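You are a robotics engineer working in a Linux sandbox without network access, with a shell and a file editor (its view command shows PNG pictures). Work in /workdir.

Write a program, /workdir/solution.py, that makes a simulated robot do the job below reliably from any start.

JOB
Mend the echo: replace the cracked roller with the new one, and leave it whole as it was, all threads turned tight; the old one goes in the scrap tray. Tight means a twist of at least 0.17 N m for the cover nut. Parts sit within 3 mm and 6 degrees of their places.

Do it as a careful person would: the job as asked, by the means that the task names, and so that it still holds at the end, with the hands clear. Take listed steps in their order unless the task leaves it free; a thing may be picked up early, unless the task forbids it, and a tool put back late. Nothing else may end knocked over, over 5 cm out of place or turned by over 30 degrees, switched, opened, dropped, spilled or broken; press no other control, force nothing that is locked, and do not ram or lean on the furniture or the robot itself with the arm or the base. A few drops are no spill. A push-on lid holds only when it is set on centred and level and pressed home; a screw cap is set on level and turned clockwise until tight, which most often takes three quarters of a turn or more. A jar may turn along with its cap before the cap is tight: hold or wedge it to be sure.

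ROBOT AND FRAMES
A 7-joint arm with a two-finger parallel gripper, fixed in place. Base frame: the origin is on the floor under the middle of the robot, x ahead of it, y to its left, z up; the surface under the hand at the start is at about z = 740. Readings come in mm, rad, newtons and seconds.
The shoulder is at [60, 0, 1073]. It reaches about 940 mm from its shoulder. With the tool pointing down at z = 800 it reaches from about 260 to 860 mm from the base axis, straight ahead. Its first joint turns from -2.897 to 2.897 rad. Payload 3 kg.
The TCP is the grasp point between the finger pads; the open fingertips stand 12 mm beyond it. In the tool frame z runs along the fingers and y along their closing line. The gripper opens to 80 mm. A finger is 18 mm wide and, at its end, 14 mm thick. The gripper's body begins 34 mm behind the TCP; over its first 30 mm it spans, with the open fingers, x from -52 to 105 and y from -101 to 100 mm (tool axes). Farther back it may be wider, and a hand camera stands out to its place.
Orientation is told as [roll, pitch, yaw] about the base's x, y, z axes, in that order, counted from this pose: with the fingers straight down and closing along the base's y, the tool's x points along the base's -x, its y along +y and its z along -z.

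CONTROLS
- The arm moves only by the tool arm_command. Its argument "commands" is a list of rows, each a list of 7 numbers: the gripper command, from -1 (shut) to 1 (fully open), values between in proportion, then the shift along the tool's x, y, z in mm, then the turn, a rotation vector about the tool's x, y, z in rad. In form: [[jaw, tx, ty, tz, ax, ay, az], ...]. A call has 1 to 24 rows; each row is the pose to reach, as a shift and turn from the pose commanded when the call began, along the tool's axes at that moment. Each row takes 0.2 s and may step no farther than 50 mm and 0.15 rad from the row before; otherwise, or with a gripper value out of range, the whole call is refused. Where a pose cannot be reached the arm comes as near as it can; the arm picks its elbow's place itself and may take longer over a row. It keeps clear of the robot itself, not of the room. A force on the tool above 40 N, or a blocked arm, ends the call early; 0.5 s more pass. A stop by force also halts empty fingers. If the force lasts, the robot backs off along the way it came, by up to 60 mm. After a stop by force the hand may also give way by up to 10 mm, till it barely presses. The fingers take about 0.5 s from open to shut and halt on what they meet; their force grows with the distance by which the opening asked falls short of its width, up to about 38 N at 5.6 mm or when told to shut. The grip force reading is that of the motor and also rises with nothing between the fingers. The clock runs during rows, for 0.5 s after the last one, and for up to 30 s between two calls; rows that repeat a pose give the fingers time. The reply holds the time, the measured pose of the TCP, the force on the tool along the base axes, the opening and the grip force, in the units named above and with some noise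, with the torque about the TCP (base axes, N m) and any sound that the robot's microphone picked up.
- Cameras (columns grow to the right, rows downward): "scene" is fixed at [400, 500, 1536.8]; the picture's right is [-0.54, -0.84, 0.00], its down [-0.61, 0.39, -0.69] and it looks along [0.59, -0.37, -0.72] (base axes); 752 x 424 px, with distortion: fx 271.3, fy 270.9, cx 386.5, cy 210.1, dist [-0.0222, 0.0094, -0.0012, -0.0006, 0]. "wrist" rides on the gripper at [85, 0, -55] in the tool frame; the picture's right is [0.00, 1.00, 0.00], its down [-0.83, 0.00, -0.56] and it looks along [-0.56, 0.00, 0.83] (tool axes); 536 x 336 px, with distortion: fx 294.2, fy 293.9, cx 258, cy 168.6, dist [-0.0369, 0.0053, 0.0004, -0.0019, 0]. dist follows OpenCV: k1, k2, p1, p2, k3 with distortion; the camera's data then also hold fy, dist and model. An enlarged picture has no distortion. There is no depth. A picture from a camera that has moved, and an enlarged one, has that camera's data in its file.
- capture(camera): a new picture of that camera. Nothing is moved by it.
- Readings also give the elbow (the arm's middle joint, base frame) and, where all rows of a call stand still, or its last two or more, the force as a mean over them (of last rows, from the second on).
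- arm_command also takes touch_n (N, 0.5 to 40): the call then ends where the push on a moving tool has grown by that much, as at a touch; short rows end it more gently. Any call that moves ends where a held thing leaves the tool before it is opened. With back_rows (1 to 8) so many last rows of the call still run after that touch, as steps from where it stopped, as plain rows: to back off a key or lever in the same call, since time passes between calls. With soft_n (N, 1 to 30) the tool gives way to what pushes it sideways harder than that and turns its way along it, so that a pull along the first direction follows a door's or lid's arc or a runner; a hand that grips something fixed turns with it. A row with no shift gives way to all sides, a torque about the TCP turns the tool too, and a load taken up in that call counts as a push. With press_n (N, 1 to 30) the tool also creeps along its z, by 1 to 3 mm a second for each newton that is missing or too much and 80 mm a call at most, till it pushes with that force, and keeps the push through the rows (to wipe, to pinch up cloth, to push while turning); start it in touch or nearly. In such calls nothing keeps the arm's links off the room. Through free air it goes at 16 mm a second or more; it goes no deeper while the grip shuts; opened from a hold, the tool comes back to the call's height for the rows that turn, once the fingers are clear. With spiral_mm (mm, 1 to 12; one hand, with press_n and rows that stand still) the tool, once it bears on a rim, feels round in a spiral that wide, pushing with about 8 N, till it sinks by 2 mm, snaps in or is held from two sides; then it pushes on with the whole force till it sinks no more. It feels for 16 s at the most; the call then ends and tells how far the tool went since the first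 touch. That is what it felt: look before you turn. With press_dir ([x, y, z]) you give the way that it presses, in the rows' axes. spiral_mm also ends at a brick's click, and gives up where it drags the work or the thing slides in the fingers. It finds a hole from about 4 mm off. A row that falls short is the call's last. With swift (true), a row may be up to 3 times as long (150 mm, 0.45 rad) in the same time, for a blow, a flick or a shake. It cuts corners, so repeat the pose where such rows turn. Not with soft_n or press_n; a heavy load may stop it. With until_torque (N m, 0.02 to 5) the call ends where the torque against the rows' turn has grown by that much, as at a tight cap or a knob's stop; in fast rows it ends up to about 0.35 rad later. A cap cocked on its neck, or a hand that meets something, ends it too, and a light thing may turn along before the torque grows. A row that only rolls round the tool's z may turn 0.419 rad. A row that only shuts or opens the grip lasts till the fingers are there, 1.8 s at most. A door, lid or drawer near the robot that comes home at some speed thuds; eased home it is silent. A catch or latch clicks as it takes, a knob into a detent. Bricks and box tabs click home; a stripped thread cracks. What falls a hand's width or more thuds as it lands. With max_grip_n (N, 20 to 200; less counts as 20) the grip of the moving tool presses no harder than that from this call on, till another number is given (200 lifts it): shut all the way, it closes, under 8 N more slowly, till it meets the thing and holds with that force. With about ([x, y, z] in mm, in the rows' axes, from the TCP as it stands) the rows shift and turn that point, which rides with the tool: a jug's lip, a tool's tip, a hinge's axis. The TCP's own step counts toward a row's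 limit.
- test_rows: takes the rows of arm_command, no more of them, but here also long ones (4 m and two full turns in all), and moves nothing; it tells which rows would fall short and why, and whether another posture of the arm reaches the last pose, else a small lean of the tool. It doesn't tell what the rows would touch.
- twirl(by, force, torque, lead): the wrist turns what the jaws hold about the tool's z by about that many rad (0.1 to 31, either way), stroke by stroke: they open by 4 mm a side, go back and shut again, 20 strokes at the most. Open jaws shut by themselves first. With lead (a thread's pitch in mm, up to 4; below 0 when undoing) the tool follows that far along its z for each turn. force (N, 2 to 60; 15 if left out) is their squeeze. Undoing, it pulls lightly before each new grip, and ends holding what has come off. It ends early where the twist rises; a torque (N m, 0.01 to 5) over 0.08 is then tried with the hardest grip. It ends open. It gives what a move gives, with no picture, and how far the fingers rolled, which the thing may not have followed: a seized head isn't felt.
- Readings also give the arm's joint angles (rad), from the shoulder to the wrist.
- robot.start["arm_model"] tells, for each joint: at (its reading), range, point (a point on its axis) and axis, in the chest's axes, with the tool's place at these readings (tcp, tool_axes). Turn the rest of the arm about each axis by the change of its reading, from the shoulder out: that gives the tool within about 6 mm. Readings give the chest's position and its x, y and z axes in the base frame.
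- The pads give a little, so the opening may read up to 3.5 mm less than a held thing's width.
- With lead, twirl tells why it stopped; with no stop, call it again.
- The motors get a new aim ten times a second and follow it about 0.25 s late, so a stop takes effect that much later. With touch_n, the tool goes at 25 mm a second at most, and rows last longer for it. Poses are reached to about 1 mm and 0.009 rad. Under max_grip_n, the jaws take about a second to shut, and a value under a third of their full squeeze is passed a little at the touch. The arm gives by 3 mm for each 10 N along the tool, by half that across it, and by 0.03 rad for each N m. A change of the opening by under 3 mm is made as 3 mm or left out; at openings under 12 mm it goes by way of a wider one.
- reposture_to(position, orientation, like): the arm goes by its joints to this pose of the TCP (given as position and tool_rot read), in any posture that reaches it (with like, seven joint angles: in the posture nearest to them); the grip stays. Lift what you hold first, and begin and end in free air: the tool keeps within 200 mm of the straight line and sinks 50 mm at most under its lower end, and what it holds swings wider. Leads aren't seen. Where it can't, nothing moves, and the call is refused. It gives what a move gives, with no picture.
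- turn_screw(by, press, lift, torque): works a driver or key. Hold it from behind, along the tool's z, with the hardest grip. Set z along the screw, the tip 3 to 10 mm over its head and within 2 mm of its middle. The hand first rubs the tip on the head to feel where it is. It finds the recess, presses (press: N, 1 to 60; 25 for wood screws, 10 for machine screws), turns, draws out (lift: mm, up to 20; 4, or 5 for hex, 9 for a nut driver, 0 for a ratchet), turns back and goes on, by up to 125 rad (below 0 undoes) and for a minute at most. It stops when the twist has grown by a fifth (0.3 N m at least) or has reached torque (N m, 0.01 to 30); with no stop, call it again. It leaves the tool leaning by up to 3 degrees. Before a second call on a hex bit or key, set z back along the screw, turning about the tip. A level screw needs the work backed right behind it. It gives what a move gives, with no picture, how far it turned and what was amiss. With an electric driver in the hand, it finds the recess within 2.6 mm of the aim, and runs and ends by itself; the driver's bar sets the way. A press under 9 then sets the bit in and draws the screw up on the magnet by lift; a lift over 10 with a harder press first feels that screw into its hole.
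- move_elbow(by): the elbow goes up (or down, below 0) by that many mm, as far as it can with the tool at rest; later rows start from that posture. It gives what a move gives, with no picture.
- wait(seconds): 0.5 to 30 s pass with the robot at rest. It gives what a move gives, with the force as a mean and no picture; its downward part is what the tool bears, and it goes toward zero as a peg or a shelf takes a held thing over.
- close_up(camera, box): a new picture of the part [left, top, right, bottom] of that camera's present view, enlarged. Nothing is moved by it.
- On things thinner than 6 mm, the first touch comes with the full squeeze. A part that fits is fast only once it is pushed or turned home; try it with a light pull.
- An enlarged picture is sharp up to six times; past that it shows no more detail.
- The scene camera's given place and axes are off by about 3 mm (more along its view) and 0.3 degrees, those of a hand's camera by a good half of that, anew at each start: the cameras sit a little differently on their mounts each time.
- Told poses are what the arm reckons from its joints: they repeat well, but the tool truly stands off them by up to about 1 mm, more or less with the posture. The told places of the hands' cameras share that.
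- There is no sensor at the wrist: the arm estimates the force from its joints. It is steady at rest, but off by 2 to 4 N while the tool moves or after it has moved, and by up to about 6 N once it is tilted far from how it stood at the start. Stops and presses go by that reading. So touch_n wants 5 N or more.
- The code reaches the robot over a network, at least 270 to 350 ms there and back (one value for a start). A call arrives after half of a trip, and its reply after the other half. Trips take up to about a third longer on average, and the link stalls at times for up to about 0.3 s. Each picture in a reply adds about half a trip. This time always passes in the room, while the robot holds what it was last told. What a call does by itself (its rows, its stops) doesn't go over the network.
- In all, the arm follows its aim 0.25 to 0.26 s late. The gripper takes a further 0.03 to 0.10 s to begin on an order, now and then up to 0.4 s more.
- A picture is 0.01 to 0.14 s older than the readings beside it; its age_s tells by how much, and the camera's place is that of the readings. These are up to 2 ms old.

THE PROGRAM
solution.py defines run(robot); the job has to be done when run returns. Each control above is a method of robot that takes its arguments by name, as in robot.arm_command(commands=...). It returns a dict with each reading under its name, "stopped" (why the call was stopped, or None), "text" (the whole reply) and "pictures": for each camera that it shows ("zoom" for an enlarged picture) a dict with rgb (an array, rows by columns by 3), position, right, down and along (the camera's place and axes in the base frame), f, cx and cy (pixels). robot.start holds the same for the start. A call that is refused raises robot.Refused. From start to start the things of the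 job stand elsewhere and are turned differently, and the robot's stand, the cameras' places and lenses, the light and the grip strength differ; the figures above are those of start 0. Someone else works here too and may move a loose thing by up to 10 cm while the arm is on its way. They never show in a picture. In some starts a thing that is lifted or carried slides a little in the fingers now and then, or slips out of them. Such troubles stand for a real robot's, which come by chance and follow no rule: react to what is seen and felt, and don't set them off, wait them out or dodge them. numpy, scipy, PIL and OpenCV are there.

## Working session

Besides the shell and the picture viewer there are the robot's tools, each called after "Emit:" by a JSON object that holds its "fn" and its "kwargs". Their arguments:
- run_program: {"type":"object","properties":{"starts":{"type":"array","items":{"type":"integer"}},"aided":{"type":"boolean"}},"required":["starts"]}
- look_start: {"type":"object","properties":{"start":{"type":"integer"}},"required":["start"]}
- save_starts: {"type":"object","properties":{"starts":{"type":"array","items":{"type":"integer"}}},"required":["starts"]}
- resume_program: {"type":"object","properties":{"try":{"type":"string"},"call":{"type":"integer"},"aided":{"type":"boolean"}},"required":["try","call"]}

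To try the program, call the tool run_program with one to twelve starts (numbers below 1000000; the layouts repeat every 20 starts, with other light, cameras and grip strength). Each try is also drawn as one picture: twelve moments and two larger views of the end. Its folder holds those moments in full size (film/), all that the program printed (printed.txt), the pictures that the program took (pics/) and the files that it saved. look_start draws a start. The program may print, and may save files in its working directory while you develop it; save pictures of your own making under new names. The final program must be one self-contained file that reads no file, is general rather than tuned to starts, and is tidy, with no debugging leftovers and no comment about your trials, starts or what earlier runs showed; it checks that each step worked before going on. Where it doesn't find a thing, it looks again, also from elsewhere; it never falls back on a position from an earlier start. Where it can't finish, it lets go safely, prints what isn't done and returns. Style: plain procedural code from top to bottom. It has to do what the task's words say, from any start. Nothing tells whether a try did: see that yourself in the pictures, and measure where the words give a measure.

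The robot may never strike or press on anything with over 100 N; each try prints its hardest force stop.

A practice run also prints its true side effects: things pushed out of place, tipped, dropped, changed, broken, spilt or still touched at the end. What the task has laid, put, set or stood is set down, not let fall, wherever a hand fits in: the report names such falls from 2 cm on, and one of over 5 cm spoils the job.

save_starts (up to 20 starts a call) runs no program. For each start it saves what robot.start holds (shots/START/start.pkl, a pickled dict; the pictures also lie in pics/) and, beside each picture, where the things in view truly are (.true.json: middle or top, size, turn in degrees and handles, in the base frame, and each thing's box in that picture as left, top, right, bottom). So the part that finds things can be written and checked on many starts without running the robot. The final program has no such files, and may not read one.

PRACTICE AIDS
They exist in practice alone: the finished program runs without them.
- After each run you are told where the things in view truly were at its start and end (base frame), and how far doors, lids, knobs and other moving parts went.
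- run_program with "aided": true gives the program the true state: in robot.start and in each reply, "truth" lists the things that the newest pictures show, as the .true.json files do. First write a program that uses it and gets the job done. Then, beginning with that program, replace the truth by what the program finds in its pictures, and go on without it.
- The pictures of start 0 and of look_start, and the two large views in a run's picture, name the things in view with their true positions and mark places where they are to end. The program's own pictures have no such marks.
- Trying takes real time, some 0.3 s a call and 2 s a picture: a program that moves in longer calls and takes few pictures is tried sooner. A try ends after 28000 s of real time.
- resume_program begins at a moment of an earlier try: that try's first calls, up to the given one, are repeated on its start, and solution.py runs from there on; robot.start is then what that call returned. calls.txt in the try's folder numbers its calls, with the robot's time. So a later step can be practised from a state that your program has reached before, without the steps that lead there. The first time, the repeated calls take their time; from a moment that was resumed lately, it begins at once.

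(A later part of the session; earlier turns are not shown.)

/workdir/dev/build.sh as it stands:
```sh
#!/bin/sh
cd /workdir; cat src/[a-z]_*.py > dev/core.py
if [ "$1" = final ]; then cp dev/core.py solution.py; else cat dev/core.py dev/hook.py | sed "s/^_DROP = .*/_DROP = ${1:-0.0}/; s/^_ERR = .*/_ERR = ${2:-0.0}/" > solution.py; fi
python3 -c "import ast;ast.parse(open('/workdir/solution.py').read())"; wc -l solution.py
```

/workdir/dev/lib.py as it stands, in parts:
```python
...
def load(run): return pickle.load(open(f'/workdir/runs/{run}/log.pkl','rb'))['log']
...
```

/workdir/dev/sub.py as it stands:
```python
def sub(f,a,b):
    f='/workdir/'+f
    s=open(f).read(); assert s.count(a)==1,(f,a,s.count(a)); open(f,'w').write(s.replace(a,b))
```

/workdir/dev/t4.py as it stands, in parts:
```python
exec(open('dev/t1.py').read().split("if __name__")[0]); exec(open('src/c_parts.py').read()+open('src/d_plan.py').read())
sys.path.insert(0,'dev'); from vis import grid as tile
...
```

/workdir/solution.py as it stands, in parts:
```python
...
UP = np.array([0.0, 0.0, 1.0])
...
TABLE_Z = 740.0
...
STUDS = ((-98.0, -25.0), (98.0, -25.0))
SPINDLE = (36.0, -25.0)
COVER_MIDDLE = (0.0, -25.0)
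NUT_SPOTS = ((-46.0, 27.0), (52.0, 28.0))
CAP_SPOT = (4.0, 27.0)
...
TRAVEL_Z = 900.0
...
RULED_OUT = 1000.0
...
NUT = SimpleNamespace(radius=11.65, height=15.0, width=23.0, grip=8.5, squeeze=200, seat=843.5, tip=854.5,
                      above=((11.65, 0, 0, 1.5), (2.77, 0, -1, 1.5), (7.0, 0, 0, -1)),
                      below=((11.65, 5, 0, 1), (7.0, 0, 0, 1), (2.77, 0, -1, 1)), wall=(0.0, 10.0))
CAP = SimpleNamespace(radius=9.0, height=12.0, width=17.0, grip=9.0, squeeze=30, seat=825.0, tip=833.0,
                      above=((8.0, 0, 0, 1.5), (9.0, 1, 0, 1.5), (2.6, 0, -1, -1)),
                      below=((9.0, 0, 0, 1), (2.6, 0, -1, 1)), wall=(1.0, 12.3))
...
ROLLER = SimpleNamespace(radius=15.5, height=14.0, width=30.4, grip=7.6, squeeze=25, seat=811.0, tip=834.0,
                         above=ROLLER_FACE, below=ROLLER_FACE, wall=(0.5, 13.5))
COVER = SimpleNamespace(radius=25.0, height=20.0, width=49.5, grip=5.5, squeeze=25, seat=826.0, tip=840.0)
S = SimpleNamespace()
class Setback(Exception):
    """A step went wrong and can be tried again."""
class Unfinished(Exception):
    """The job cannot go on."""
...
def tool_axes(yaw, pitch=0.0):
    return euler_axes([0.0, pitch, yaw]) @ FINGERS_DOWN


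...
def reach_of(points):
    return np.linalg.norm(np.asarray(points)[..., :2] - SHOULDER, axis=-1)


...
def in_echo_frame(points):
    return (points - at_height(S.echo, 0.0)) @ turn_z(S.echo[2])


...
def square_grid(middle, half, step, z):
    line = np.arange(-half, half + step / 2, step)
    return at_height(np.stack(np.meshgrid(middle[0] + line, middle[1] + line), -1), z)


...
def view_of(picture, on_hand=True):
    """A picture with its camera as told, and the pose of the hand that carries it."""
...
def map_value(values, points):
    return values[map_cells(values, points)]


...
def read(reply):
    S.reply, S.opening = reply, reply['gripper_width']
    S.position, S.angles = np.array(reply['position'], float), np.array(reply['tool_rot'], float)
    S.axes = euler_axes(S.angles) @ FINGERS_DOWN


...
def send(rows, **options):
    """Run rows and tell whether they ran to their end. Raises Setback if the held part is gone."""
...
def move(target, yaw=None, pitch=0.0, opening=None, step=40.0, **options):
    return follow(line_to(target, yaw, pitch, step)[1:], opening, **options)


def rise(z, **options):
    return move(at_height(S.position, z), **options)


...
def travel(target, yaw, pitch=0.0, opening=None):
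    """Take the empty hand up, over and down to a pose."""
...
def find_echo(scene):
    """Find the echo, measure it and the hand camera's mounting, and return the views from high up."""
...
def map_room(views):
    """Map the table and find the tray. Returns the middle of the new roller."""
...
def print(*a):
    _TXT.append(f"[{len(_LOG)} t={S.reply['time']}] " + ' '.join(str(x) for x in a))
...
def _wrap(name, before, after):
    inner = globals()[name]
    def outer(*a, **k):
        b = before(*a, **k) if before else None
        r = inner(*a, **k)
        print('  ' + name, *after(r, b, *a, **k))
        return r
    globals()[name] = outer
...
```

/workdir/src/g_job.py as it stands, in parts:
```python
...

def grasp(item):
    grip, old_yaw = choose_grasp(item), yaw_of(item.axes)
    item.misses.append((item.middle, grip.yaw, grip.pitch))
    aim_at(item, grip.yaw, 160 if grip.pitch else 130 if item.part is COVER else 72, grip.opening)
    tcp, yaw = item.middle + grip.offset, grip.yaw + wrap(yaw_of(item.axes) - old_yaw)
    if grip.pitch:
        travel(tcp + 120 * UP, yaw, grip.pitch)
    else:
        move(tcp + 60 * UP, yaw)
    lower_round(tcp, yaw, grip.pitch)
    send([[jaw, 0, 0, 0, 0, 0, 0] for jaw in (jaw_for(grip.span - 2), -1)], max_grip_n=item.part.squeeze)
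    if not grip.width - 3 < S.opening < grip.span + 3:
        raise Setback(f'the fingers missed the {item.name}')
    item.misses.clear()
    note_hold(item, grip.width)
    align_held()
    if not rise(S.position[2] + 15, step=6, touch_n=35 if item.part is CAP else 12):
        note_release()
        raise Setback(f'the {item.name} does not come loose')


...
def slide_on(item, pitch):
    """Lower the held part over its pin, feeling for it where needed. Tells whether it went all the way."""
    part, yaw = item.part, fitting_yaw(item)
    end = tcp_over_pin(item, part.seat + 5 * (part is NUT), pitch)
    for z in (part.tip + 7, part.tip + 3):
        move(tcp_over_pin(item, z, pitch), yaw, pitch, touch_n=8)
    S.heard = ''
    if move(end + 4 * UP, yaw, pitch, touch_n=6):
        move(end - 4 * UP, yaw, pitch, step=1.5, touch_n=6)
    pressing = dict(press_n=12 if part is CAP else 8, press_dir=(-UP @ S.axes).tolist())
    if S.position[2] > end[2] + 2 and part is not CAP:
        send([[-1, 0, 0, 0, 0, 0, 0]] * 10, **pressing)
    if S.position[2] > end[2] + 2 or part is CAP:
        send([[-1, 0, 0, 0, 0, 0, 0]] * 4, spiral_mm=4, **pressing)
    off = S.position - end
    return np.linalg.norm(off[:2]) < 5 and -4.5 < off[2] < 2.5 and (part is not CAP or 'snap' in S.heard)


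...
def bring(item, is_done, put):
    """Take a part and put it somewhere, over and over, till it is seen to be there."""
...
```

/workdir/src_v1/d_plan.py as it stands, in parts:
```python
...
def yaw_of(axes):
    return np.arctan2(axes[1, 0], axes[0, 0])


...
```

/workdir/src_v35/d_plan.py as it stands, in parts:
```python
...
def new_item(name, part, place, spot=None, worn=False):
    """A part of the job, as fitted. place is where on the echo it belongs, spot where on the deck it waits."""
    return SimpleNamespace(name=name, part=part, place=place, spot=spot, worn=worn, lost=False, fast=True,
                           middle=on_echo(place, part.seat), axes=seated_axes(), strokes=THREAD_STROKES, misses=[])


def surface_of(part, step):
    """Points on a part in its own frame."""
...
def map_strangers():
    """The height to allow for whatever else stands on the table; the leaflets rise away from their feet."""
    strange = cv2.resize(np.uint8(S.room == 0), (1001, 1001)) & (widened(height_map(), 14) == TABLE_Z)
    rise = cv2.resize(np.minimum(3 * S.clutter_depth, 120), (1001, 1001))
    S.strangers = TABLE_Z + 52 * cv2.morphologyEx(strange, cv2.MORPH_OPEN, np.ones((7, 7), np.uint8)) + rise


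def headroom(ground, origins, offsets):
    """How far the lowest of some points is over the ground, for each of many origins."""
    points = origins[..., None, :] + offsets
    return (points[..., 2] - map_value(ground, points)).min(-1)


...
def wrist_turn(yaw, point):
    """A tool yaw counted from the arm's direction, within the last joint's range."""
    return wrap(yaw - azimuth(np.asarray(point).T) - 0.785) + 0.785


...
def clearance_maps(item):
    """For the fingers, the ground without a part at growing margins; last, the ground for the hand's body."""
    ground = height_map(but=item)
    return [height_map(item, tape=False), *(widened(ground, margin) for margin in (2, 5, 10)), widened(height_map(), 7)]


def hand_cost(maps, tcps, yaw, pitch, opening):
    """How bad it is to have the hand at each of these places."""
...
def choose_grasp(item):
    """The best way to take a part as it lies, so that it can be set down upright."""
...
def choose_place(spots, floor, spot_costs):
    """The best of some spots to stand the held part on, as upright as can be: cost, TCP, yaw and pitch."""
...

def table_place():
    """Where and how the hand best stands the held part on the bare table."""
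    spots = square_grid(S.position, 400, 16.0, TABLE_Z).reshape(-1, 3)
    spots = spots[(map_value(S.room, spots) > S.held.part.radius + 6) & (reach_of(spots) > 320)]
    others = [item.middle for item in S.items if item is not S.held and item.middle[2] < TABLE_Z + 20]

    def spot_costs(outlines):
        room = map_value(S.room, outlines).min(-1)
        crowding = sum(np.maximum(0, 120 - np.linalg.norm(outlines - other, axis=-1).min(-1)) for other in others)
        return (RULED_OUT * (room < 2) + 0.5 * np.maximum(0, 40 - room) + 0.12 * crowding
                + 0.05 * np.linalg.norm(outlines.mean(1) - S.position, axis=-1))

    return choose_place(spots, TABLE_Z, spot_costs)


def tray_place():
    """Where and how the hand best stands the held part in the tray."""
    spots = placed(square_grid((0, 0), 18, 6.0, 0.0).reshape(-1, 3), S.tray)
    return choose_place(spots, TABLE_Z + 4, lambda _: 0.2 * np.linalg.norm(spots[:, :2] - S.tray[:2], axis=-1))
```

```bash
cd /workdir && python3 - <<'E'
exec(open('dev/sub.py').read())
sub('src/d_plan.py','''def table_place():
    """Where and how the hand best stands the held part on the bare table."""
    spots = square_grid(S.position, 400, 16.0, TABLE_Z).reshape(-1, 3)
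    spots = spots[(map_value(S.room, spots) > S.held.part.radius + 6) & (reach_of(spots) > 320)]
    others = [item.middle for item in S.items if item is not S.held and item.middle[2] < TABLE_Z + 20]

    def spot_costs(outlines):
        room = map_value(S.room, outlines).min(-1)
        crowding = sum(np.maximum(0, 120 - np.linalg.norm(outlines - other, axis=-1).min(-1)) for other in others)
        return (RULED_OUT * (room < 2) + 0.5 * np.maximum(0, 40 - room) + 0.12 * crowding
                + 0.05 * np.linalg.norm(outlines.mean(1) - S.position, axis=-1))

    return choose_place(spots, TABLE_Z, spot_costs)
''','''def table_cost(item, outlines, start):
    """How bad it is to bring a part from start to each of these outlines on the table."""
    others = [other.middle for other in S.items if other is not item and other.middle[2] < TABLE_Z + 20]
    crowding = sum(np.maximum(0, 120 - np.linalg.norm(outlines - other, axis=-1).min(-1)) for other in others)
    room = map_value(S.room, outlines).min(-1)
    return (RULED_OUT * (room < 2) + 0.5 * np.maximum(0, 40 - room) + 0.12 * crowding
            + 0.05 * np.linalg.norm(outlines.mean(1) - start, axis=-1))


def table_place():
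    """Where and how the hand best stands the held part on the bare table."""
    spots = square_grid(S.position, 400, 16.0, TABLE_Z).reshape(-1, 3)
    spots = spots[(map_value(S.room, spots) > S.held.part.radius + 6) & (reach_of(spots) > 320)]
    return choose_place(spots, TABLE_Z, lambda outlines: table_cost(S.held, outlines, S.position))
''')
sub('src/d_plan.py','''def tray_place():''','''def choose_drag(item):
    """The best way to slide the cover to where the hand has room to take it: shift, TCP, yaw and pitch."""
    maps, along, options = clearance_maps(item), yaw_of(item.axes), []
    shifts = square_grid((0, 0), 150, 10.0, 0.0).reshape(-1, 3)
    outline = item.middle + surface_of(COVER, 8.0) @ item.axes.T
    costs = hand_cost(maps, item.middle + COVER.grip * UP + shifts, along, 0.0, COVER.width + 10)
    costs += table_cost(item, shifts[:, None] + outline, item.middle) + 0.1 * np.linalg.norm(shifts, axis=-1)
    costs += sum(200 * (headroom(maps[0], share * shifts, outline) < -3) for share in np.linspace(0.2, 1, 5))
    shift = shifts[np.argmin(costs)]
    for yaw in (along - np.pi / 2, along + np.pi / 2):
        for pitch in (0.0, 0.2, -0.2, 0.32, -0.32, 0.45, 0.6):
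            tcp = item.middle + COVER.height / 2 * UP - 12 * tool_axes(yaw, pitch)[:, 2] + 9 * abs(np.sin(pitch)) * UP
            cost = hand_cost(maps, np.array([tcp, tcp + shift]), yaw, pitch, 60).sum() + 12 * abs(pitch)
            options.append((cost, *tcp, yaw, pitch))
    _, *tcp, yaw, pitch = min(options)
    return shift, np.array(tcp), yaw, pitch


def tray_place():''')
sub('src/g_job.py','''def grasp(item):
    grip, old_yaw = choose_grasp(item), yaw_of(item.axes)
''','''def pressing(force):
    return dict(press_n=force, press_dir=(-UP @ S.axes).tolist())


def drag(item):
    """Slide the cover into the open with the fingertips on its top."""
    shift, tcp, yaw, pitch = choose_drag(item)
    travel(tcp + 100 * UP, yaw, pitch, 60)
    if move(tcp + 10 * UP, yaw, pitch, touch_n=10):
        move(tcp - 5 * UP, yaw, pitch, touch_n=6)
        move(S.position + shift, step=8, **pressing(7))
        item.middle = item.middle + shift
    rise(TRAVEL_Z)


def grasp(item):
    grip, old_yaw = choose_grasp(item), yaw_of(item.axes)
    if grip.cost >= RULED_OUT and item.part is COVER and item.middle[2] < TABLE_Z + 15:
        drag(item)
        raise Setback('there was no room to take the head cover')
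''')
sub('src/g_job.py','''    pressing = dict(press_n=12 if part is CAP else 8, press_dir=(-UP @ S.axes).tolist())
    if S.position[2] > end[2] + 2 and part is not CAP:
        send([[-1, 0, 0, 0, 0, 0, 0]] * 10, **pressing)
    if S.position[2] > end[2] + 2 or part is CAP:
        send([[-1, 0, 0, 0, 0, 0, 0]] * 4, spiral_mm=4, **pressing)
''','''    if S.position[2] > end[2] + 2 and part is not CAP:
        send([[-1, 0, 0, 0, 0, 0, 0]] * 10, **pressing(8))
    if S.position[2] > end[2] + 2 or part is CAP:
        send([[-1, 0, 0, 0, 0, 0, 0]] * 4, spiral_mm=4, **pressing(12 if part is CAP else 8))
''')
E
cat > dev/cover_test.py <<'E'

# ======== cover drop test ========
_wrap('choose_drag', None, lambda r, b, item: (in_echo_frame(item.middle), r[0], r[1], round(wrist_turn(r[2], r[1]), 2), r[3]))
def _mend():
    global _DROP
    views = find_echo(view_of(S.robot.start['pictures']['scene'], on_hand=False))
    new_middle = map_room(views)
    nuts = [new_item('cover nut', NUT, stud, spot) for stud, spot in zip(STUDS, NUT_SPOTS)]
    cover = new_item('head cover', COVER, COVER_MIDDLE)
    cap = new_item('roller cap', CAP, SPINDLE, CAP_SPOT)
    old = new_item('cracked roller', ROLLER, SPINDLE, worn=True)
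    new = new_item('new roller', ROLLER, SPINDLE)
    new.middle = new_middle
    S.items = [*nuts, cover, cap, old, new]
    map_strangers()
    _DROP = 0
    for nut in nuts: bring(nut, is_off, set_aside)
    for k in range(8):
        if hasattr(cover, 'hit'): del cover.hit
        _DROP = 1.0
        print('=== round', k)
        if k % 2: bring(cover, is_fitted, fit)
        else: bring(cover, is_aside, set_aside)
        print('=== done', k)
_search = search
def search(item):
    r = S.robot.capture(camera='scene')
    print('   TRUTH', [(t.get('name'), t.get('middle'), t.get('turn')) if isinstance(t, dict) else t for t in (r.get('truth') or []) if 'cover' in str(t) and 'nut' not in str(t)])
    S.searches = getattr(S, 'searches', 0) + 1
    if getattr(S, 'last_search', -99) == sum('INJECT' in t for t in _TXT): S.again += 1
    else: S.again = 0
    S.last_search = sum('INJECT' in t for t in _TXT)
    if S.again > 2: raise Unfinished('too many searches')
    _search(item)
E
python3 - <<'E'
import json,glob
print(open(sorted(glob.glob('/workdir/shots/*/pics/*scene*true.json')+glob.glob('/workdir/shots/*/*scene*true.json'))[0]).read()[:700])
E
dev/build.sh && cat dev/cover_test.py >> solution.py
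```

```text
{"time_s": 0.0, "things": [{"name": "tape echo", "centre": [600.0, 324.0, 794.0], "size": [240.0, 171.0, 107.0], "yaw": -20.0, "tilt": 0, "foot_top_z": [740.0, 847.0], "box": [362, 286, 445, 397]}, {"name": "new roller", "centre": [575.0, 16.0, 747.0], "size": [31.0, 31.0, 14.0], "yaw": 74.0, "tilt": 0, "foot_top_z": [740.0, 754.0], "box": [481, 285, 491, 297]}, {"name": "head cover", "centre": [593.0, 305.0, 826.0], "size": [220.0, 50.0, 20.0], "yaw": -20.0, "tilt": 0, "foot_top_z": [816.0, 836.0], "box": [393, 288, 430, 374]}, {"name": "cover nut", "centre": [501.0, 338.0, 844.0], "size": [24.0, 24.0, 15.0], "yaw": -20.0, "tilt": 0, "foot_top_z": [836.0, 851.0], "box": [417, 359, 428, 372]
1585 solution.py
```

Emit:
{"fn": "run_program", "kwargs": {"starts": [60,62,64,65,67,69,71,73], "aided": true}}

```text
start 60: the program ran to its end; ended at 1121 s after 328 calls; force stops 0; side effects: none; picture: runs/037_start60/film.png
truly, at the start (base frame, mm): tape echo middle [600.0, 324.0, 794.0], turned -20.0 degrees; new roller middle [575.0, 16.0, 747.0], turned 74.0 degrees; head cover middle [593.0, 305.0, 826.0], turned -20.0 degrees; cover nut middle [501.0, 338.0, 844.0], turned -20.0 degrees; cover nut middle [685.0, 272.0, 844.0], turned -20.0 degrees; scrap tray top [728.0, 113.0, 744.0], turned -87.0 degrees; caddy middle [293.0, 434.0, 766.0], turned -45.0 degrees
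truly, at the end (base frame, mm): tape echo middle [599.0, 323.0, 794.0], turned -20.0 degrees; new roller middle [575.0, 16.0, 747.0], turned 74.0 degrees; head cover middle [528.0, 208.0, 750.0], turned -22.0 degrees; roller cap middle [627.0, 293.0, 825.0], turned -20.0 degrees; cover nut middle [568.0, 369.0, 809.0], turned -94.0 degrees; cover nut middle [660.0, 337.0, 809.0], turned -77.0 degrees; cracked roller middle [627.0, 293.0, 811.0], turned -20.0 degrees; scrap tray top [728.0, 113.0, 744.0], turned -87.0 degrees; echo leaflet middle [855.0, 437.0, 873.0], turned -43.0 degrees; scrap tray middle [728.0, 113.0, 753.0], turned -87.0 degrees; caddy leaflet middle [526.0, 766.0, 873.0], turned -45.0 degrees
[325 t=1108.6] Not done: the head cover was not found. Not in place: cover nut, cover nut, head cover, cracked roller, new roller

start 62: the program ran to its end; ended at 1654 s after 530 calls; force stops 0; side effects: none; picture: runs/037_start62/film.png
truly, at the start (base frame, mm): tape echo middle [621.0, 154.0, 794.0], turned -44.0 degrees; new roller middle [504.0, 99.0, 747.0], turned -32.0 degrees; head cover middle [607.0, 140.0, 826.0], turned -44.0 degrees; cover nut middle [537.0, 209.0, 844.0], turned -44.0 degrees; cover nut middle [677.0, 72.0, 844.0], turned -44.0 degrees; scrap tray top [799.0, 28.0, 744.0], turned -45.0 degrees; caddy middle [293.0, 363.0, 766.0], turned -45.0 degrees
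truly, at the end (base frame, mm): tape echo middle [620.0, 154.0, 794.0], turned -44.0 degrees; new roller middle [504.0, 99.0, 747.0], turned -32.0 degrees; head cover middle [560.0, 13.0, 757.0], turned -44.0 degrees; roller cap middle [632.0, 114.0, 825.0], turned -44.0 degrees; cover nut middle [610.0, 211.0, 809.0], turned -123.0 degrees; cover nut middle [680.0, 142.0, 809.0], turned 62.0 degrees; cracked roller middle [632.0, 114.0, 811.0], turned -44.0 degrees; scrap tray top [799.0, 28.0, 744.0], turned -45.0 degrees; scrap tray middle [799.0, 28.0, 753.0], turned -45.0 degrees; echo leaflet middle [854.0, 318.0, 873.0], turned -35.0 degrees
[527 t=1620.1] Not done: the head cover was not found. Not in place: cover nut, cover nut, head cover, cracked roller, new roller

start 64: the program ran to its end; ended at 1466 s after 472 calls; force stops 2, the hardest at 40 N; side effects: none; picture: runs/037_start64/film.png
truly, at the start (base frame, mm): tape echo middle [585.0, 65.0, 794.0], turned -52.0 degrees; new roller middle [657.0, 274.0, 747.0], turned -77.0 degrees; head cover middle [570.0, 53.0, 826.0], turned -52.0 degrees; cover nut middle [509.0, 130.0, 844.0], turned -52.0 degrees; cover nut middle [630.0, -24.0, 844.0], turned -52.0 degrees; cracked roller middle [592.0, 24.0, 811.0], turned -52.0 degrees; scrap tray top [749.0, 196.0, 744.0], turned 141.0 degrees
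truly, at the end (base frame, mm): tape echo middle [585.0, 65.0, 794.0], turned -52.0 degrees; new roller middle [657.0, 274.0, 747.0], turned -77.0 degrees; head cover middle [569.0, 92.0, 835.0], turned -40.0 degrees; roller cap middle [592.0, 24.0, 825.0], turned -52.0 degrees; cover nut middle [585.0, 129.0, 812.0], turned -140.0 degrees; cover nut middle [644.0, 44.0, 809.0], turned 56.0 degrees; cracked roller middle [592.0, 24.0, 811.0], turned -52.0 degrees; scrap tray top [749.0, 196.0, 744.0], turned 141.0 degrees; scrap tray middle [749.0, 196.0, 753.0], turned 141.0 degrees; echo leaflet middle [885.0, 403.0, 873.0], turned -48.0 degrees
[469 t=1455.2] Not done: the head cover was not found. Not in place: cover nut, cover nut, head cover, cracked roller, new roller

start 65: the program ran to its end; ended at 1402 s after 428 calls; force stops 0; side effects: none; picture: runs/037_start65/film.png
truly, at the start (base frame, mm): tape echo middle [616.0, 295.0, 794.0], turned -45.0 degrees; new roller middle [509.0, 153.0, 747.0], turned 70.0 degrees; head cover middle [602.0, 282.0, 826.0], turned -45.0 degrees; cover nut middle [533.0, 351.0, 844.0], turned -45.0 degrees; cover nut middle [671.0, 212.0, 844.0], turned -45.0 degrees; scrap tray top [834.0, 134.0, 744.0], turned -45.0 degrees
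truly, at the end (base frame, mm): tape echo middle [615.0, 295.0, 794.0], turned -46.0 degrees; new roller middle [509.0, 153.0, 747.0], turned 70.0 degrees; head cover middle [600.0, 112.0, 758.0], turned -35.0 degrees; roller cap middle [626.0, 255.0, 825.0], turned -46.0 degrees; cover nut middle [607.0, 351.0, 809.0], turned 30.0 degrees; cover nut middle [676.0, 282.0, 809.0], turned -120.0 degrees; cracked roller middle [626.0, 255.0, 811.0], turned -46.0 degrees; scrap tray top [834.0, 134.0, 744.0], turned -45.0 degrees; echo leaflet middle [870.0, 391.0, 873.0], turned -48.0 degrees; scrap tray middle [834.0, 134.0, 753.0], turned -45.0 degrees
[425 t=1390.4] Not done: the head cover was not found. Not in place: cover nut, cover nut, head cover, cracked roller, new roller

start 67: the program ran to its end; ended at 1351 s after 418 calls; force stops 0; side effects: none; picture: runs/037_start67/film.png
truly, at the start (base frame, mm): tape echo middle [461.0, 182.0, 794.0], turned -42.0 degrees; new roller middle [331.0, 336.0, 747.0], turned -138.0 degrees; head cover middle [448.0, 168.0, 826.0], turned -42.0 degrees; cover nut middle [375.0, 233.0, 844.0], turned -42.0 degrees; cover nut middle [521.0, 102.0, 844.0], turned -42.0 degrees; scrap tray top [533.0, 371.0, 744.0], turned 173.0 degrees
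truly, at the end (base frame, mm): tape echo middle [460.0, 182.0, 794.0], turned -42.0 degrees; new roller middle [331.0, 336.0, 747.0], turned -138.0 degrees; head cover middle [675.0, 250.0, 750.0], turned -32.0 degrees; roller cap middle [474.0, 143.0, 825.0], turned -42.0 degrees; cover nut middle [448.0, 237.0, 809.0], turned 35.0 degrees; cover nut middle [521.0, 172.0, 809.0], turned 64.0 degrees; cracked roller middle [474.0, 143.0, 811.0], turned -42.0 degrees; scrap tray top [533.0, 371.0, 744.0], turned 174.0 degrees; echo leaflet middle [794.0, 495.0, 873.0], turned -54.0 degrees; scrap tray middle [533.0, 371.0, 753.0], turned 174.0 degrees
[418 t=1349.7]    !! rise>move>follow>send None None [701.3, 486.1, 919.4] REACH

start 69: the program ran to its end; ended at 1248 s after 367 calls; force stops 0; side effects: none; picture: runs/037_start69/film.png
truly, at the start (base frame, mm): tape echo middle [525.0, 142.0, 794.0], turned -42.0 degrees; new roller middle [617.0, 290.0, 747.0], turned 86.0 degrees; head cover middle [512.0, 128.0, 826.0], turned -42.0 degrees; cover nut middle [439.0, 193.0, 844.0], turned -42.0 degrees; cover nut middle [585.0, 63.0, 844.0], turned -42.0 degrees; scrap tray top [522.0, 387.0, 744.0], turned 138.0 degrees
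truly, at the end (base frame, mm): tape echo middle [524.0, 142.0, 794.0], turned -42.0 degrees; new roller middle [617.0, 290.0, 747.0], turned 86.0 degrees; head cover middle [401.0, 271.0, 781.0], turned -83.0 degrees; roller cap middle [538.0, 103.0, 825.0], turned -42.0 degrees; cover nut middle [512.0, 196.0, 809.0], turned -122.0 degrees; cover nut middle [586.0, 132.0, 809.0], turned 70.0 degrees; cracked roller middle [538.0, 103.0, 811.0], turned -42.0 degrees; scrap tray top [522.0, 387.0, 744.0], turned 138.0 degrees; scrap tray middle [522.0, 387.0, 753.0], turned 138.0 degrees; echo leaflet middle [786.0, 512.0, 873.0], turned -46.0 degrees
[364 t=1214.0] Not done: the head cover was not found. Not in place: cover nut, cover nut, head cover, cracked roller, new roller

start 71: the program ran to its end; ended at 1845 s after 635 calls; force stops 0; side effects: none; picture: runs/037_start71/film.png
truly, at the start (base frame, mm): tape echo middle [490.0, 226.0, 794.0], turned -42.0 degrees; new roller middle [370.0, 405.0, 747.0], turned 34.0 degrees; head cover middle [477.0, 211.0, 826.0], turned -42.0 degrees; cover nut middle [405.0, 277.0, 844.0], turned -42.0 degrees; cover nut middle [550.0, 146.0, 844.0], turned -42.0 degrees; scrap tray top [693.0, 134.0, 744.0], turned -45.0 degrees
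truly, at the end (base frame, mm): tape echo middle [490.0, 225.0, 794.0], turned -42.0 degrees; new roller middle [370.0, 405.0, 747.0], turned 34.0 degrees; head cover middle [478.0, 211.0, 826.0], turned -42.0 degrees; cover nut middle [478.0, 281.0, 809.0], turned 33.0 degrees; cover nut middle [551.0, 217.0, 809.0], turned -117.0 degrees; scrap tray top [693.0, 134.0, 744.0], turned -45.0 degrees; scrap tray middle [693.0, 134.0, 753.0], turned -45.0 degrees; echo leaflet middle [715.0, 430.0, 873.0], turned -57.0 degrees; caddy middle [187.0, 470.0, 766.0], turned -45.0 degrees
[632 t=1835.5] The new roller is in, the echo is closed and the cracked roller is in the scrap tray.

start 73: the program ran to its end; ended at 851 s after 262 calls; force stops 0; side effects: none; picture: runs/037_start73/film.png
truly, at the start (base frame, mm): tape echo middle [586.0, 143.0, 794.0], turned -37.0 degrees; new roller middle [434.0, 279.0, 747.0], turned 34.0 degrees; head cover middle [574.0, 127.0, 826.0], turned -37.0 degrees; cover nut middle [496.0, 187.0, 844.0], turned -37.0 degrees; cover nut middle [652.0, 68.0, 844.0], turned -37.0 degrees; scrap tray top [765.0, 20.0, 744.0], turned 148.0 degrees; caddy middle [293.0, 363.0, 766.0], turned -45.0 degrees
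truly, at the end (base frame, mm): tape echo middle [585.0, 142.0, 794.0], turned -37.0 degrees; new roller middle [434.0, 279.0, 747.0], turned 34.0 degrees; head cover middle [524.0, -9.0, 750.0], turned -31.0 degrees; roller cap middle [602.0, 105.0, 825.0], turned -37.0 degrees; cover nut middle [568.0, 196.0, 809.0], turned -111.0 degrees; cover nut middle [647.0, 137.0, 809.0], turned -94.0 degrees; cracked roller middle [602.0, 105.0, 811.0], turned -37.0 degrees; scrap tray top [765.0, 20.0, 744.0], turned 148.0 degrees; echo leaflet middle [824.0, 280.0, 873.0], turned -52.0 degrees; scrap tray middle [765.0, 20.0, 753.0], turned 148.0 degrees
[259 t=817.3] Not done: the head cover was not found. Not in place: cover nut, cover nut, head cover, cracked roller, new roller
```

```bash
cd /workdir; cat > dev/cov.py <<'E'
import pickle,glob,os,sys,numpy as np
np.set_printoptions(precision=0,suppress=True,linewidth=200)
for p in sorted(sum((glob.glob('/workdir/runs/'+a) for a in sys.argv[1:]),[])):
    t=open(p+'/log.txt').read().split('\n')
    d=pickle.load(open(p+'/log.pkl','rb'))['log']
    print(os.path.basename(p))
    ev=[]
    for l in t:
        if 'INJECT' in l: ev.append([int(l[1:l.index(' ')]),[]])
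        elif ev and any(k in l for k in ('Trying','=== done','Not done','choose_drag')): ev[-1][1].append(l[l.index(']')+1:].strip().replace('Trying again: ','').replace('the head cover','HC').replace('the fingers','')[:46 if 'drag' not in l else 120])
    for i,what in ev:
        echo=[e['state']['echo'] for e in d[:i] if 'state' in e][-1]
        c,s=np.cos(echo[2]),np.sin(echo[2]); R=np.array([[c,-s,0],[s,c,0],[0,0,1]])
        loc=lambda q:(np.array(q)-[echo[0],echo[1],0])@R
        tr=None
        for e in d[i+1:]:
            th=e['reply'].get('truth')
            if th:
                th=th['things'] if isinstance(th,dict) else th
                x=[q for q in th if q['name']=='head cover']
                if x: tr=x[0]; break
        print('  ',i,'from',loc(d[i]['reply']['position']),'yaw',round(np.degrees((d[i]['reply']['tool_rot'][2]-echo[2]+np.pi/2)%np.pi-np.pi/2)),'->',tr and (loc(tr['centre']),round((tr['yaw']-np.degrees(echo[2])+90)%180-90),'tilt',tr['tilt']),what[1:])
E
python3 dev/cov.py '037*' | sed 's/array//g'
```

```text
037_start60
   132 from [ -64. -184.  780.] yaw -7 -> (([ -48., -150.,  750.]), -6, 'tilt', 0) ['=== done 0', 'choose_drag [ -49.54 -150.26  750.  ] [-30. -40.   0.] [503.78 203.8  772.  ] 0.71 0.0', 'there was no room to take HC']
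   188 from [-13. -63. 884.] yaw -1 -> (([ -28., -138.,  750.]), -3, 'tilt', 180) ['Not done: HC was not found. Not in place: cove']
037_start62
   136 from [ 120. -193.  778.] yaw -1 -> (([  97., -163.,  750.]), -1, 'tilt', 0) ['=== done 0', 'choose_drag [  97.37 -160.31  750.  ] [-10. -50.   0.] [581.66 -23.99 772.  ] 0.83 0.0', 'there was no room to take HC']
   208 from [  18. -146.  830.] yaw -8 -> (([  24., -184.,  750.]), -12, 'tilt', 0) ['choose_drag [  24.25 -182.92  750.  ] [-30.   0.   0.] [513.23  11.   772.  ] 0.57 0.0', 'there was no room to take HC', '=== done 1']
   292 from [ 23. -59. 883.] yaw 0 -> (([  2., -26., 840.]), -1, 'tilt', 33) ['=== done 2']
   345 from [ 141. -177.  779.] yaw -14 -> (([ 157., -194.,  750.]), -17, 'tilt', 0) ['=== done 3']
   403 from [  85. -142.  829.] yaw 0 -> (([  56., -149.,  757.]), 0, 'tilt', 173) ['Not done: HC was not found. Not in place: cove']
037_start64
   138 from [-69.  29. 868.] yaw -18 -> (([-55.,  23., 817.]), 9, 'tilt', 12) [' met something on their way down', ' met something on their way down', ' met something on their way down', '=== done 0']
   248 from [-189.  117.  801.] yaw 74 -> (([-218.,  137.,  750.]), 89, 'tilt', 0) [' met something on their way down', 'choose_drag [-202.45  193.86  750.  ] [-30.  10.   0.] [616.24 346.58 772.  ] -1.46 0.0', 'there was no room to take HC', '=== done 1']
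   363 from [-57.   5. 883.] yaw 22 -> (([-32.,  -1., 835.]), 12, 'tilt', 48) ['Not done: HC was not found. Not in place: cove']
037_start65
   136 from [  0. -26. 883.] yaw 0 -> (([  0., -26., 826.]), 0, 'tilt', 0) ['=== done 0']
   189 from [ 239. -125.  807.] yaw -44 -> (([ 238., -125.,  750.]), -44, 'tilt', 0) ['=== done 1']
   246 from [ -0. -25. 884.] yaw 0 -> (([ -0., -25., 826.]), 1, 'tilt', 0) ['=== done 2']
   300 from [ 38. -45. 882.] yaw -11 -> (([ 120., -144.,  758.]), 11, 'tilt', 176) ['Not done: HC was not found. Not in place: cove']
037_start67
   140 from [124. 157. 815.] yaw -21 -> (([101., 125., 750.]), -16, 'tilt', 0) ['=== done 0', 'choose_drag [100.78 124.51 750.  ] [80. 40.  0.] [625.25 213.03 774.22] 0.19 0.32', 'there was no room to take HC']
   212 from [196. 229. 861.] yaw -23 -> (([197., 231., 750.]), -22, 'tilt', 0) ['=== done 1']
   272 from [ 86. 103. 852.] yaw -15 -> (([ 66., 137., 763.]), 2, 'tilt', 169) ['=== done 2', 'choose_drag [ 64.96 136.1  748.14] [100. -10.   0.] [605.12 246.34 772.36] 0.44 0.32', 'there was no room to take HC', 'Not done: HC was not found. Not in place: cove']
037_start69
   136 from [-61.  -6. 884.] yaw -17 -> (([-14., -13., 822.]), -1, 'tilt', 26) ['=== done 0']
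   247 from [-103.    7.  884.] yaw -29 -> (([-178.,    9.,  781.]), -41, 'tilt', 39) ['Not done: HC was not found. Not in place: cove']
037_start71
   136 from [ 134. -152.  829.] yaw -15 -> (([  90., -139.,  750.]), 0, 'tilt', 0) ['=== done 0', 'choose_drag [  89.68 -139.83  750.  ] [ 10. -90.   0.] [465.09  64.11 773.55] 0.68 -0.2', 'there was no room to take HC']
   193 from [ 100. -136.  829.] yaw 0 -> (([ 124., -164.,  750.]), 0, 'tilt', 0) ['choose_drag [ 124.27 -163.48  750.  ] [  0. -40.   0.] [476.33  24.76 772.  ] 0.78 0.0', 'there was no room to take HC', '=== done 1']
   270 from [ -1. -25. 883.] yaw 0 -> (([  0., -24., 826.]), 0, 'tilt', 0) ['=== done 2']
   324 from [ 119. -137.  839.] yaw -13 -> (([ 142., -156.,  750.]), -15, 'tilt', 0) ['=== done 3']
   400 from [ -1. -25. 883.] yaw -1 -> (([ -0., -25., 826.]), 0, 'tilt', 0) ['=== done 4']
   454 from [ 149. -166.  828.] yaw -16 -> (([ 164., -182.,  750.]), -18, 'tilt', 0) ['=== done 5']
   511 from [ 29. -53. 883.] yaw -3 -> (([ -0., -25., 826.]), 0, 'tilt', 0) ['=== done 6']
   564 from [ 118. -137.  838.] yaw -13 -> (([ 143., -160.,  750.]), -16, 'tilt', 0) ['=== done 7']
037_start73
   132 from [  57. -113.  838.] yaw 2 -> (([  42., -163.,  750.]), 6, 'tilt', 180) ['Not done: HC was not found. Not in place: cove']
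```

```bash
cd /workdir && cat > dev/pics.py <<'E'
import pickle,sys,numpy as np,cv2
# usage: out.png RUN:idx[,idx] ...   (first pictures at or after idx)
out=[]
for a in sys.argv[2:]:
    run,idx=a.split(':'); d=pickle.load(open(f'/workdir/runs/{run}/log.pkl','rb'))['log']
    for i in map(int,idx.split(',')):
        while d[i]['name'] not in('capture','close_up') or d[i]['kw'].get('camera')=='scene': i+=1
        im=list(d[i]['reply']['pictures'].values())[0]['rgb'][...,::-1].copy(); im=cv2.resize(im,(536,336))
        cv2.putText(im,f'{run} {i}',(4,14),0,0.5,(0,255,255),1); out.append(im)
while len(out)%3: out.append(out[0]*0)
cv2.imwrite(sys.argv[1],np.vstack([np.hstack(out[i:i+3]) for i in range(0,len(out),3)]))
E
for s in 60 69 64 73; do grep -n "likeliest head cover 120\|best_pose head" runs/037_start$s/log.txt | tail -n +1 | awk -F'[][ ]' -v s=$s '{print}' | cut -c1-150 | awk -v s=$s 'BEGIN{t=(s==60?188:s==69?247:s==64?363:132)} {split($0,a,/[\[ ]/); if (a[2]+0>t && n<4) {print s, $0; n++}}'; done; python3 dev/pics.py dev/o1.png 037_start60:200,203,206 037_start69:258,261,264 037_start64:366,370,378
```

```text
60 43:[205 t=534.4]   likeliest head cover 120 | 0.36 [527. 210. 750.] 1.0 | 0.33 [531. 226. 775.] 1.0 | 0.33 [447. 326. 800.] 0.8 | 0.33 [555. 282. 822.
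60 45:[209 t=573.3]   best_pose head cover 0.3 [524.8  209.93 745.91] [-1.81 -0.32 -4.09] tilt 3
60 47:[213 t=588.8]   best_pose head cover 0.28 [525.39 209.49 746.46] [ -5.22 -16.76 -28.09] tilt 3
60 49:[218 t=606.1]   best_pose head cover 0.21 [430.91 314.86 814.32] [-15.7  -11.38  14.49] tilt 42
69 55:[264 t=764.7]   likeliest head cover 120 | 0.31 [460. 235. 835.] 0.9 | 0.29 [544. 107. 823.] 1.0 | 0.28 [496. 247. 821.] 0.8 | 0.27 [508. 219. 827.
69 57:[268 t=803.6]   best_pose head cover 0.24 [462.63 240.38 835.12] [2.5  5.82 0.  ] tilt 29
69 59:[272 t=819.2]   best_pose head cover 0.15 [530.12 122.57 839.58] [-14.01  16.01  16.85] tilt 11
69 61:[276 t=835.4]   best_pose head cover 0.21 [493.92 249.58 821.24] [-2.21  3.02  0.56] tilt 37
64 108:[380 t=1036.1]   likeliest head cover 120 | 0.33 [550. 108. 836.] 1.0 | 0.32 [566.  88. 830.] 1.0 | 0.31 [618. 112. 827.] 1.0 | 0.31 [570. 108. 84
64 110:[384 t=1074.9]   best_pose head cover 0.24 [557.73  91.56 827.69] [  7.93 -16.01  -8.24] tilt 11
64 112:[388 t=1089.9]   best_pose head cover 0.28 [579.66  79.58 836.65] [13.86 -8.    6.85] tilt 6
64 114:[392 t=1104.8]   best_pose head cover 0.23 [600.4  103.22 820.67] [-17.41  -8.36  -6.38] tilt 10
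73 20:[149 t=346.2]   likeliest head cover 120 | 0.39 [527. -14. 750.] 1.0 | 0.34 [551. 102. 832.] 1.0 | 0.30 [611.  54. 822.] 1.0 | 0.30 [531. 114. 822.
73 22:[153 t=384.8]   best_pose head cover 0.34 [519.77  -7.02 745.03] [-6.81  6.96 -4.97] tilt 5
73 24:[158 t=402.4]   best_pose head cover 0.26 [539.95 114.81 835.19] [-10.63  12.78   2.95] tilt 17
73 26:[162 t=418.3]   best_pose head cover 0.24 [608.55  70.13 841.  ] [-2.03 16.1  19.31] tilt 0
```

View /workdir/dev/o1.png

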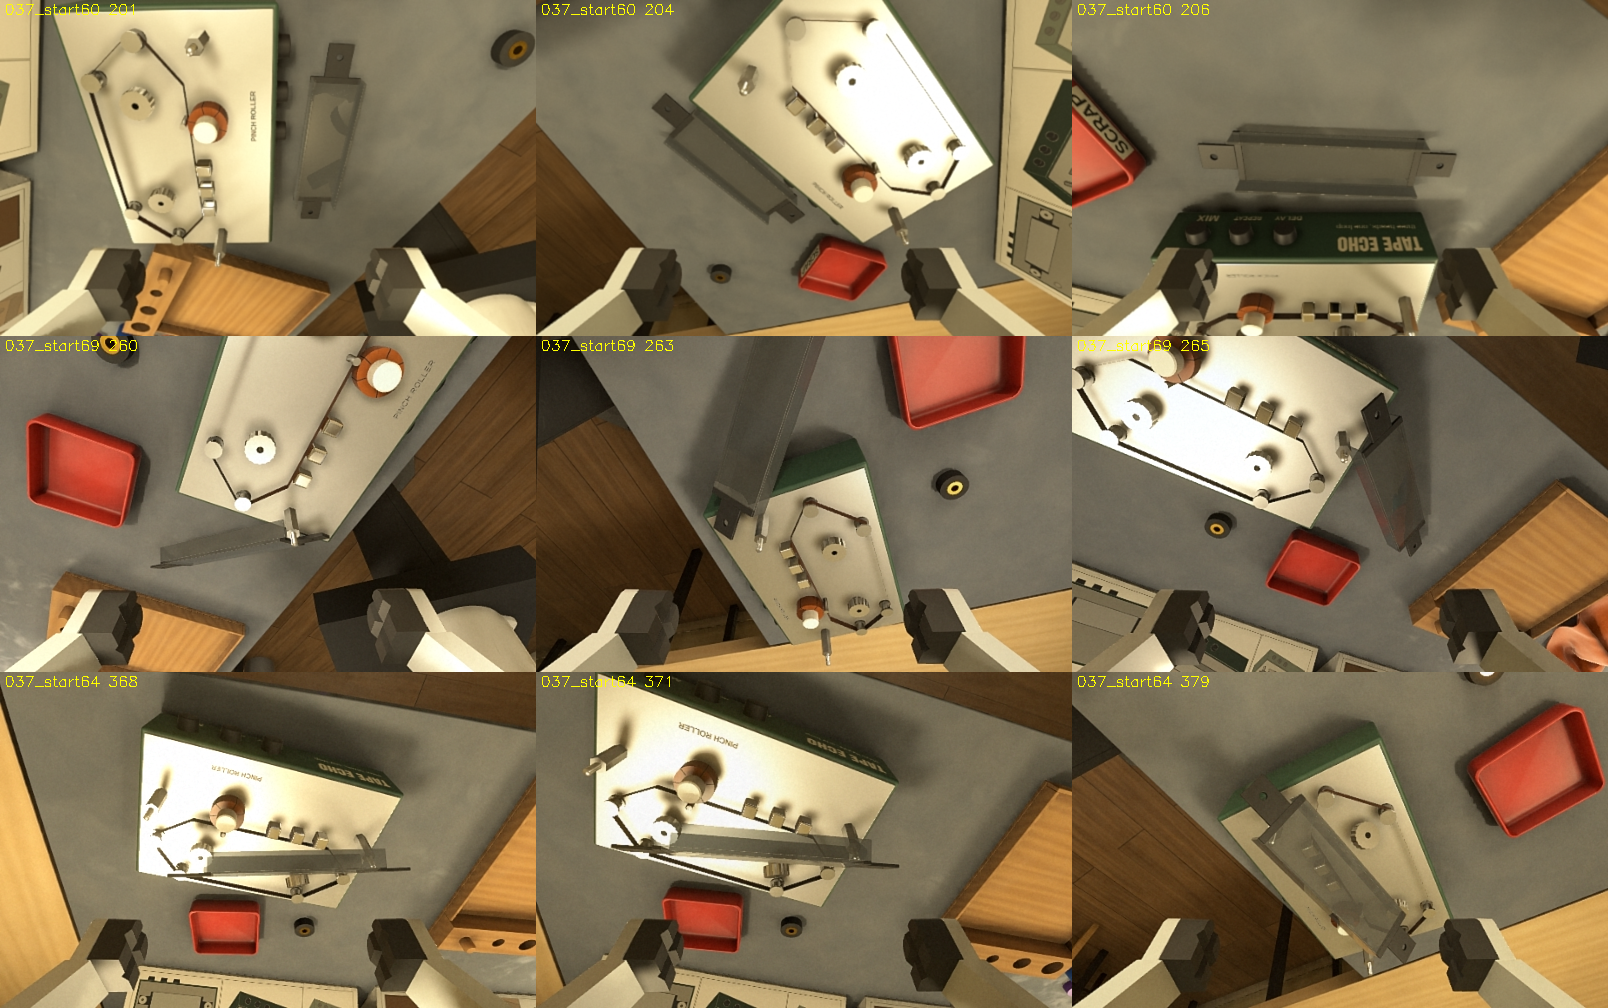

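```bash
cd /workdir && grep -v "mind_elbow\|likeliest head cover 16\|check_echo" runs/037_start64/log.txt | sed -n '8,62p' | cut -c1-200
```

```text
[126 t=280.2] === round 0
[131 t=300.2]   best_pose head cover 0.84 [569.87  51.95 826.  ] [-0.18 -0.31  0.  ] tilt 0
[131 t=300.2]   choose_grasp head cover 2.6 [0.  0.  5.5] 2.14 0.0 50 49.5
[138 t=326.8]   choose_place head cover 29.1 [569.59 357.11 755.5 ] 0.53 0.0
[138 t=326.8]    INJECT head cover 6 18
[139 t=333.9] Trying again: the head cover slipped out of the fingers
[145 t=340.0]    TRUTH [('head cover', None, None)]
[155 t=361.4]   likeliest head cover 120 | 0.54 [574. 127. 812.] 1.0 | 0.37 [606.  91. 822.] 1.0 | 0.35 [570. 115. 840.] 1.0 | 0.33 [554. 135. 821.] 1.0 | 0.32 [534. 103. 833.] 1.0
[159 t=400.3]   best_pose head cover 0.68 [573.1  125.1  816.41] [-0.58 -2.24  4.41] tilt 14
[163 t=416.0]   best_pose head cover 0.81 [573.25 125.   816.41] [ 0.15 -0.1   0.  ] tilt 14
[163 t=416.0]   choose_grasp head cover 1071.2 [0.  0.  5.5] 2.15 0.0 50 49.5
[168 t=434.5]    !! _mend>bring>grasp>lower_round>move>follow>send stopped in row 1: the force on the tool passed its limit at 40 N (the readings are from after the stop); the c None [572.8, 125.8, 82
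[168 t=436.2] Trying again: the fingers met something on their way down
[177 t=448.6]   best_pose head cover 0.8 [573.19 125.05 816.41] [ 0.39 -0.24  0.  ] tilt 14
[181 t=464.0]   best_pose head cover 0.8 [573.35 125.12 816.41] [0.16 0.07 0.  ] tilt 14
[181 t=464.0]   choose_grasp head cover 1096.1 [0.  0.  5.5] 2.15 -0.2 50 49.5
[186 t=486.3] Trying again: the fingers met something on their way down
[195 t=499.0]   best_pose head cover 0.81 [573.07 125.07 816.41] [ 0.41 -0.42  0.  ] tilt 14
[199 t=514.4]   best_pose head cover 0.81 [573.13 124.96 816.41] [ 0.06 -0.11  0.  ] tilt 14
[199 t=514.4]   choose_grasp head cover 1101.2 [0.  0.  5.5] 2.15 0.0 50 49.5
[204 t=534.1] Trying again: the fingers met something on their way down
[213 t=546.9]   best_pose head cover 0.8 [573.07 124.95 816.41] [ 0.59 -0.73  0.  ] tilt 14
[217 t=562.2]   best_pose head cover 0.8 [573.05 124.93 816.41] [-0.02 -0.02  0.  ] tilt 14
[217 t=562.2]   choose_grasp head cover 1111.3 [ 0.  0. 10.] 2.15 0.2 50 49.5
[222 t=582.7]    !! _mend>bring>grasp>lower_round>move>follow>send stopped in row 1: the force on the tool passed its limit at 40 N (the readings are from after the stop); the c None [572.6, 125.6, 82
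[224 t=587.4]   choose_place head cover 25.3 [556.26 333.5  762.89] 3.16 0.2
[235 t=608.6]   best_pose head cover 0.67 [559.82 328.98 750.  ] [ 2.89 -4.91  0.  ] tilt 0
[235 t=608.6] === done 0
[235 t=608.6] === round 1
[239 t=623.6]   best_pose head cover 0.72 [559.77 329.03 750.  ] [-0.05  0.04  0.  ] tilt 0
[239 t=623.6]   choose_grasp head cover 17.7 [3.66 2.62 5.5 ] 3.18 0.0 50 49.5
[248 t=649.7]    INJECT head cover 2 15
[249 t=654.8] Trying again: the head cover slipped out of the fingers
[256 t=664.8]    TRUTH [('head cover', None, None)]
[268 t=689.8]   likeliest head cover 120 | 0.57 [564. 322. 750.] 1.0 | 0.35 [584. 226. 808.] 0.9 | 0.30 [616. 226. 796.] 0.9 | 0.26 [552. 338. 750.] 1.0 | 0.26 [620. 206. 803.] 0.8
[272 t=728.5]   best_pose head cover 0.67 [562.07 323.72 750.  ] [-1.7   1.37  0.  ] tilt 0
[276 t=742.2]   best_pose head cover 0.71 [562.36 323.73 750.  ] [0.29 0.01 0.  ] tilt 0
[276 t=742.2]   choose_grasp head cover 30.8 [0.  0.  5.5] 3.21 -0.2 50 49.5
[283 t=765.8] Trying again: the fingers met something on their way down
[292 t=782.3]   best_pose head cover 0.19 [578.85 334.34 750.  ] [16.63 10.46  0.  ] tilt 0
[293 t=782.3]    TRUTH [('head cover', None, None)]
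[303 t=811.8]   likeliest head cover 120 | 0.55 [614. 348. 750.] 1.0 | 0.38 [582. 232. 808.] 0.9 | 0.29 [646. 372. 750.] 1.0 | 0.28 [602. 228. 802.] 0.9 | 0.26 [586. 324. 750.] 1.0
[307 t=850.5]   best_pose head cover 0.68 [616.27 346.66 750.  ] [ 2.06 -1.22  0.  ] tilt 0
[311 t=866.0]   best_pose head cover 0.74 [616.24 346.58 750.  ] [-0.03 -0.08  0.  ] tilt 0
[311 t=866.0]   choose_grasp head cover 1004.3 [0.  0.  5.5] 3.25 0.0 50 49.5
[311 t=866.0]   choose_drag [-202.45  193.86  750.  ] [-30.  10.   0.] [616.24 346.58 772.  ] -1.46 0.0
[317 t=887.4] Trying again: there was no room to take the head cover
[326 t=901.7]   best_pose head cover 0.63 [590.6  356.09 750.  ] [ 4.36 -0.49  0.  ] tilt 0
[330 t=916.9]   best_pose head cover 0.71 [590.54 356.24 750.  ] [-0.06  0.15  0.  ] tilt 0
[330 t=916.9]   choose_grasp head cover 4.2 [0.  0.  5.5] 3.22 0.0 50 49.5
[341 t=947.1]   inspect_held head cover [0.42 0.   0.58]
[345 t=953.8]   slide_on head cover True [-0.1  -0.    1.32] 0.0
[352 t=964.3]   best_pose head cover 0.84 [570.46  52.43 826.  ] [0.35 0.24 0.  ] tilt 0
[352 t=964.3] === done 1
[352 t=964.3] === round 2
```

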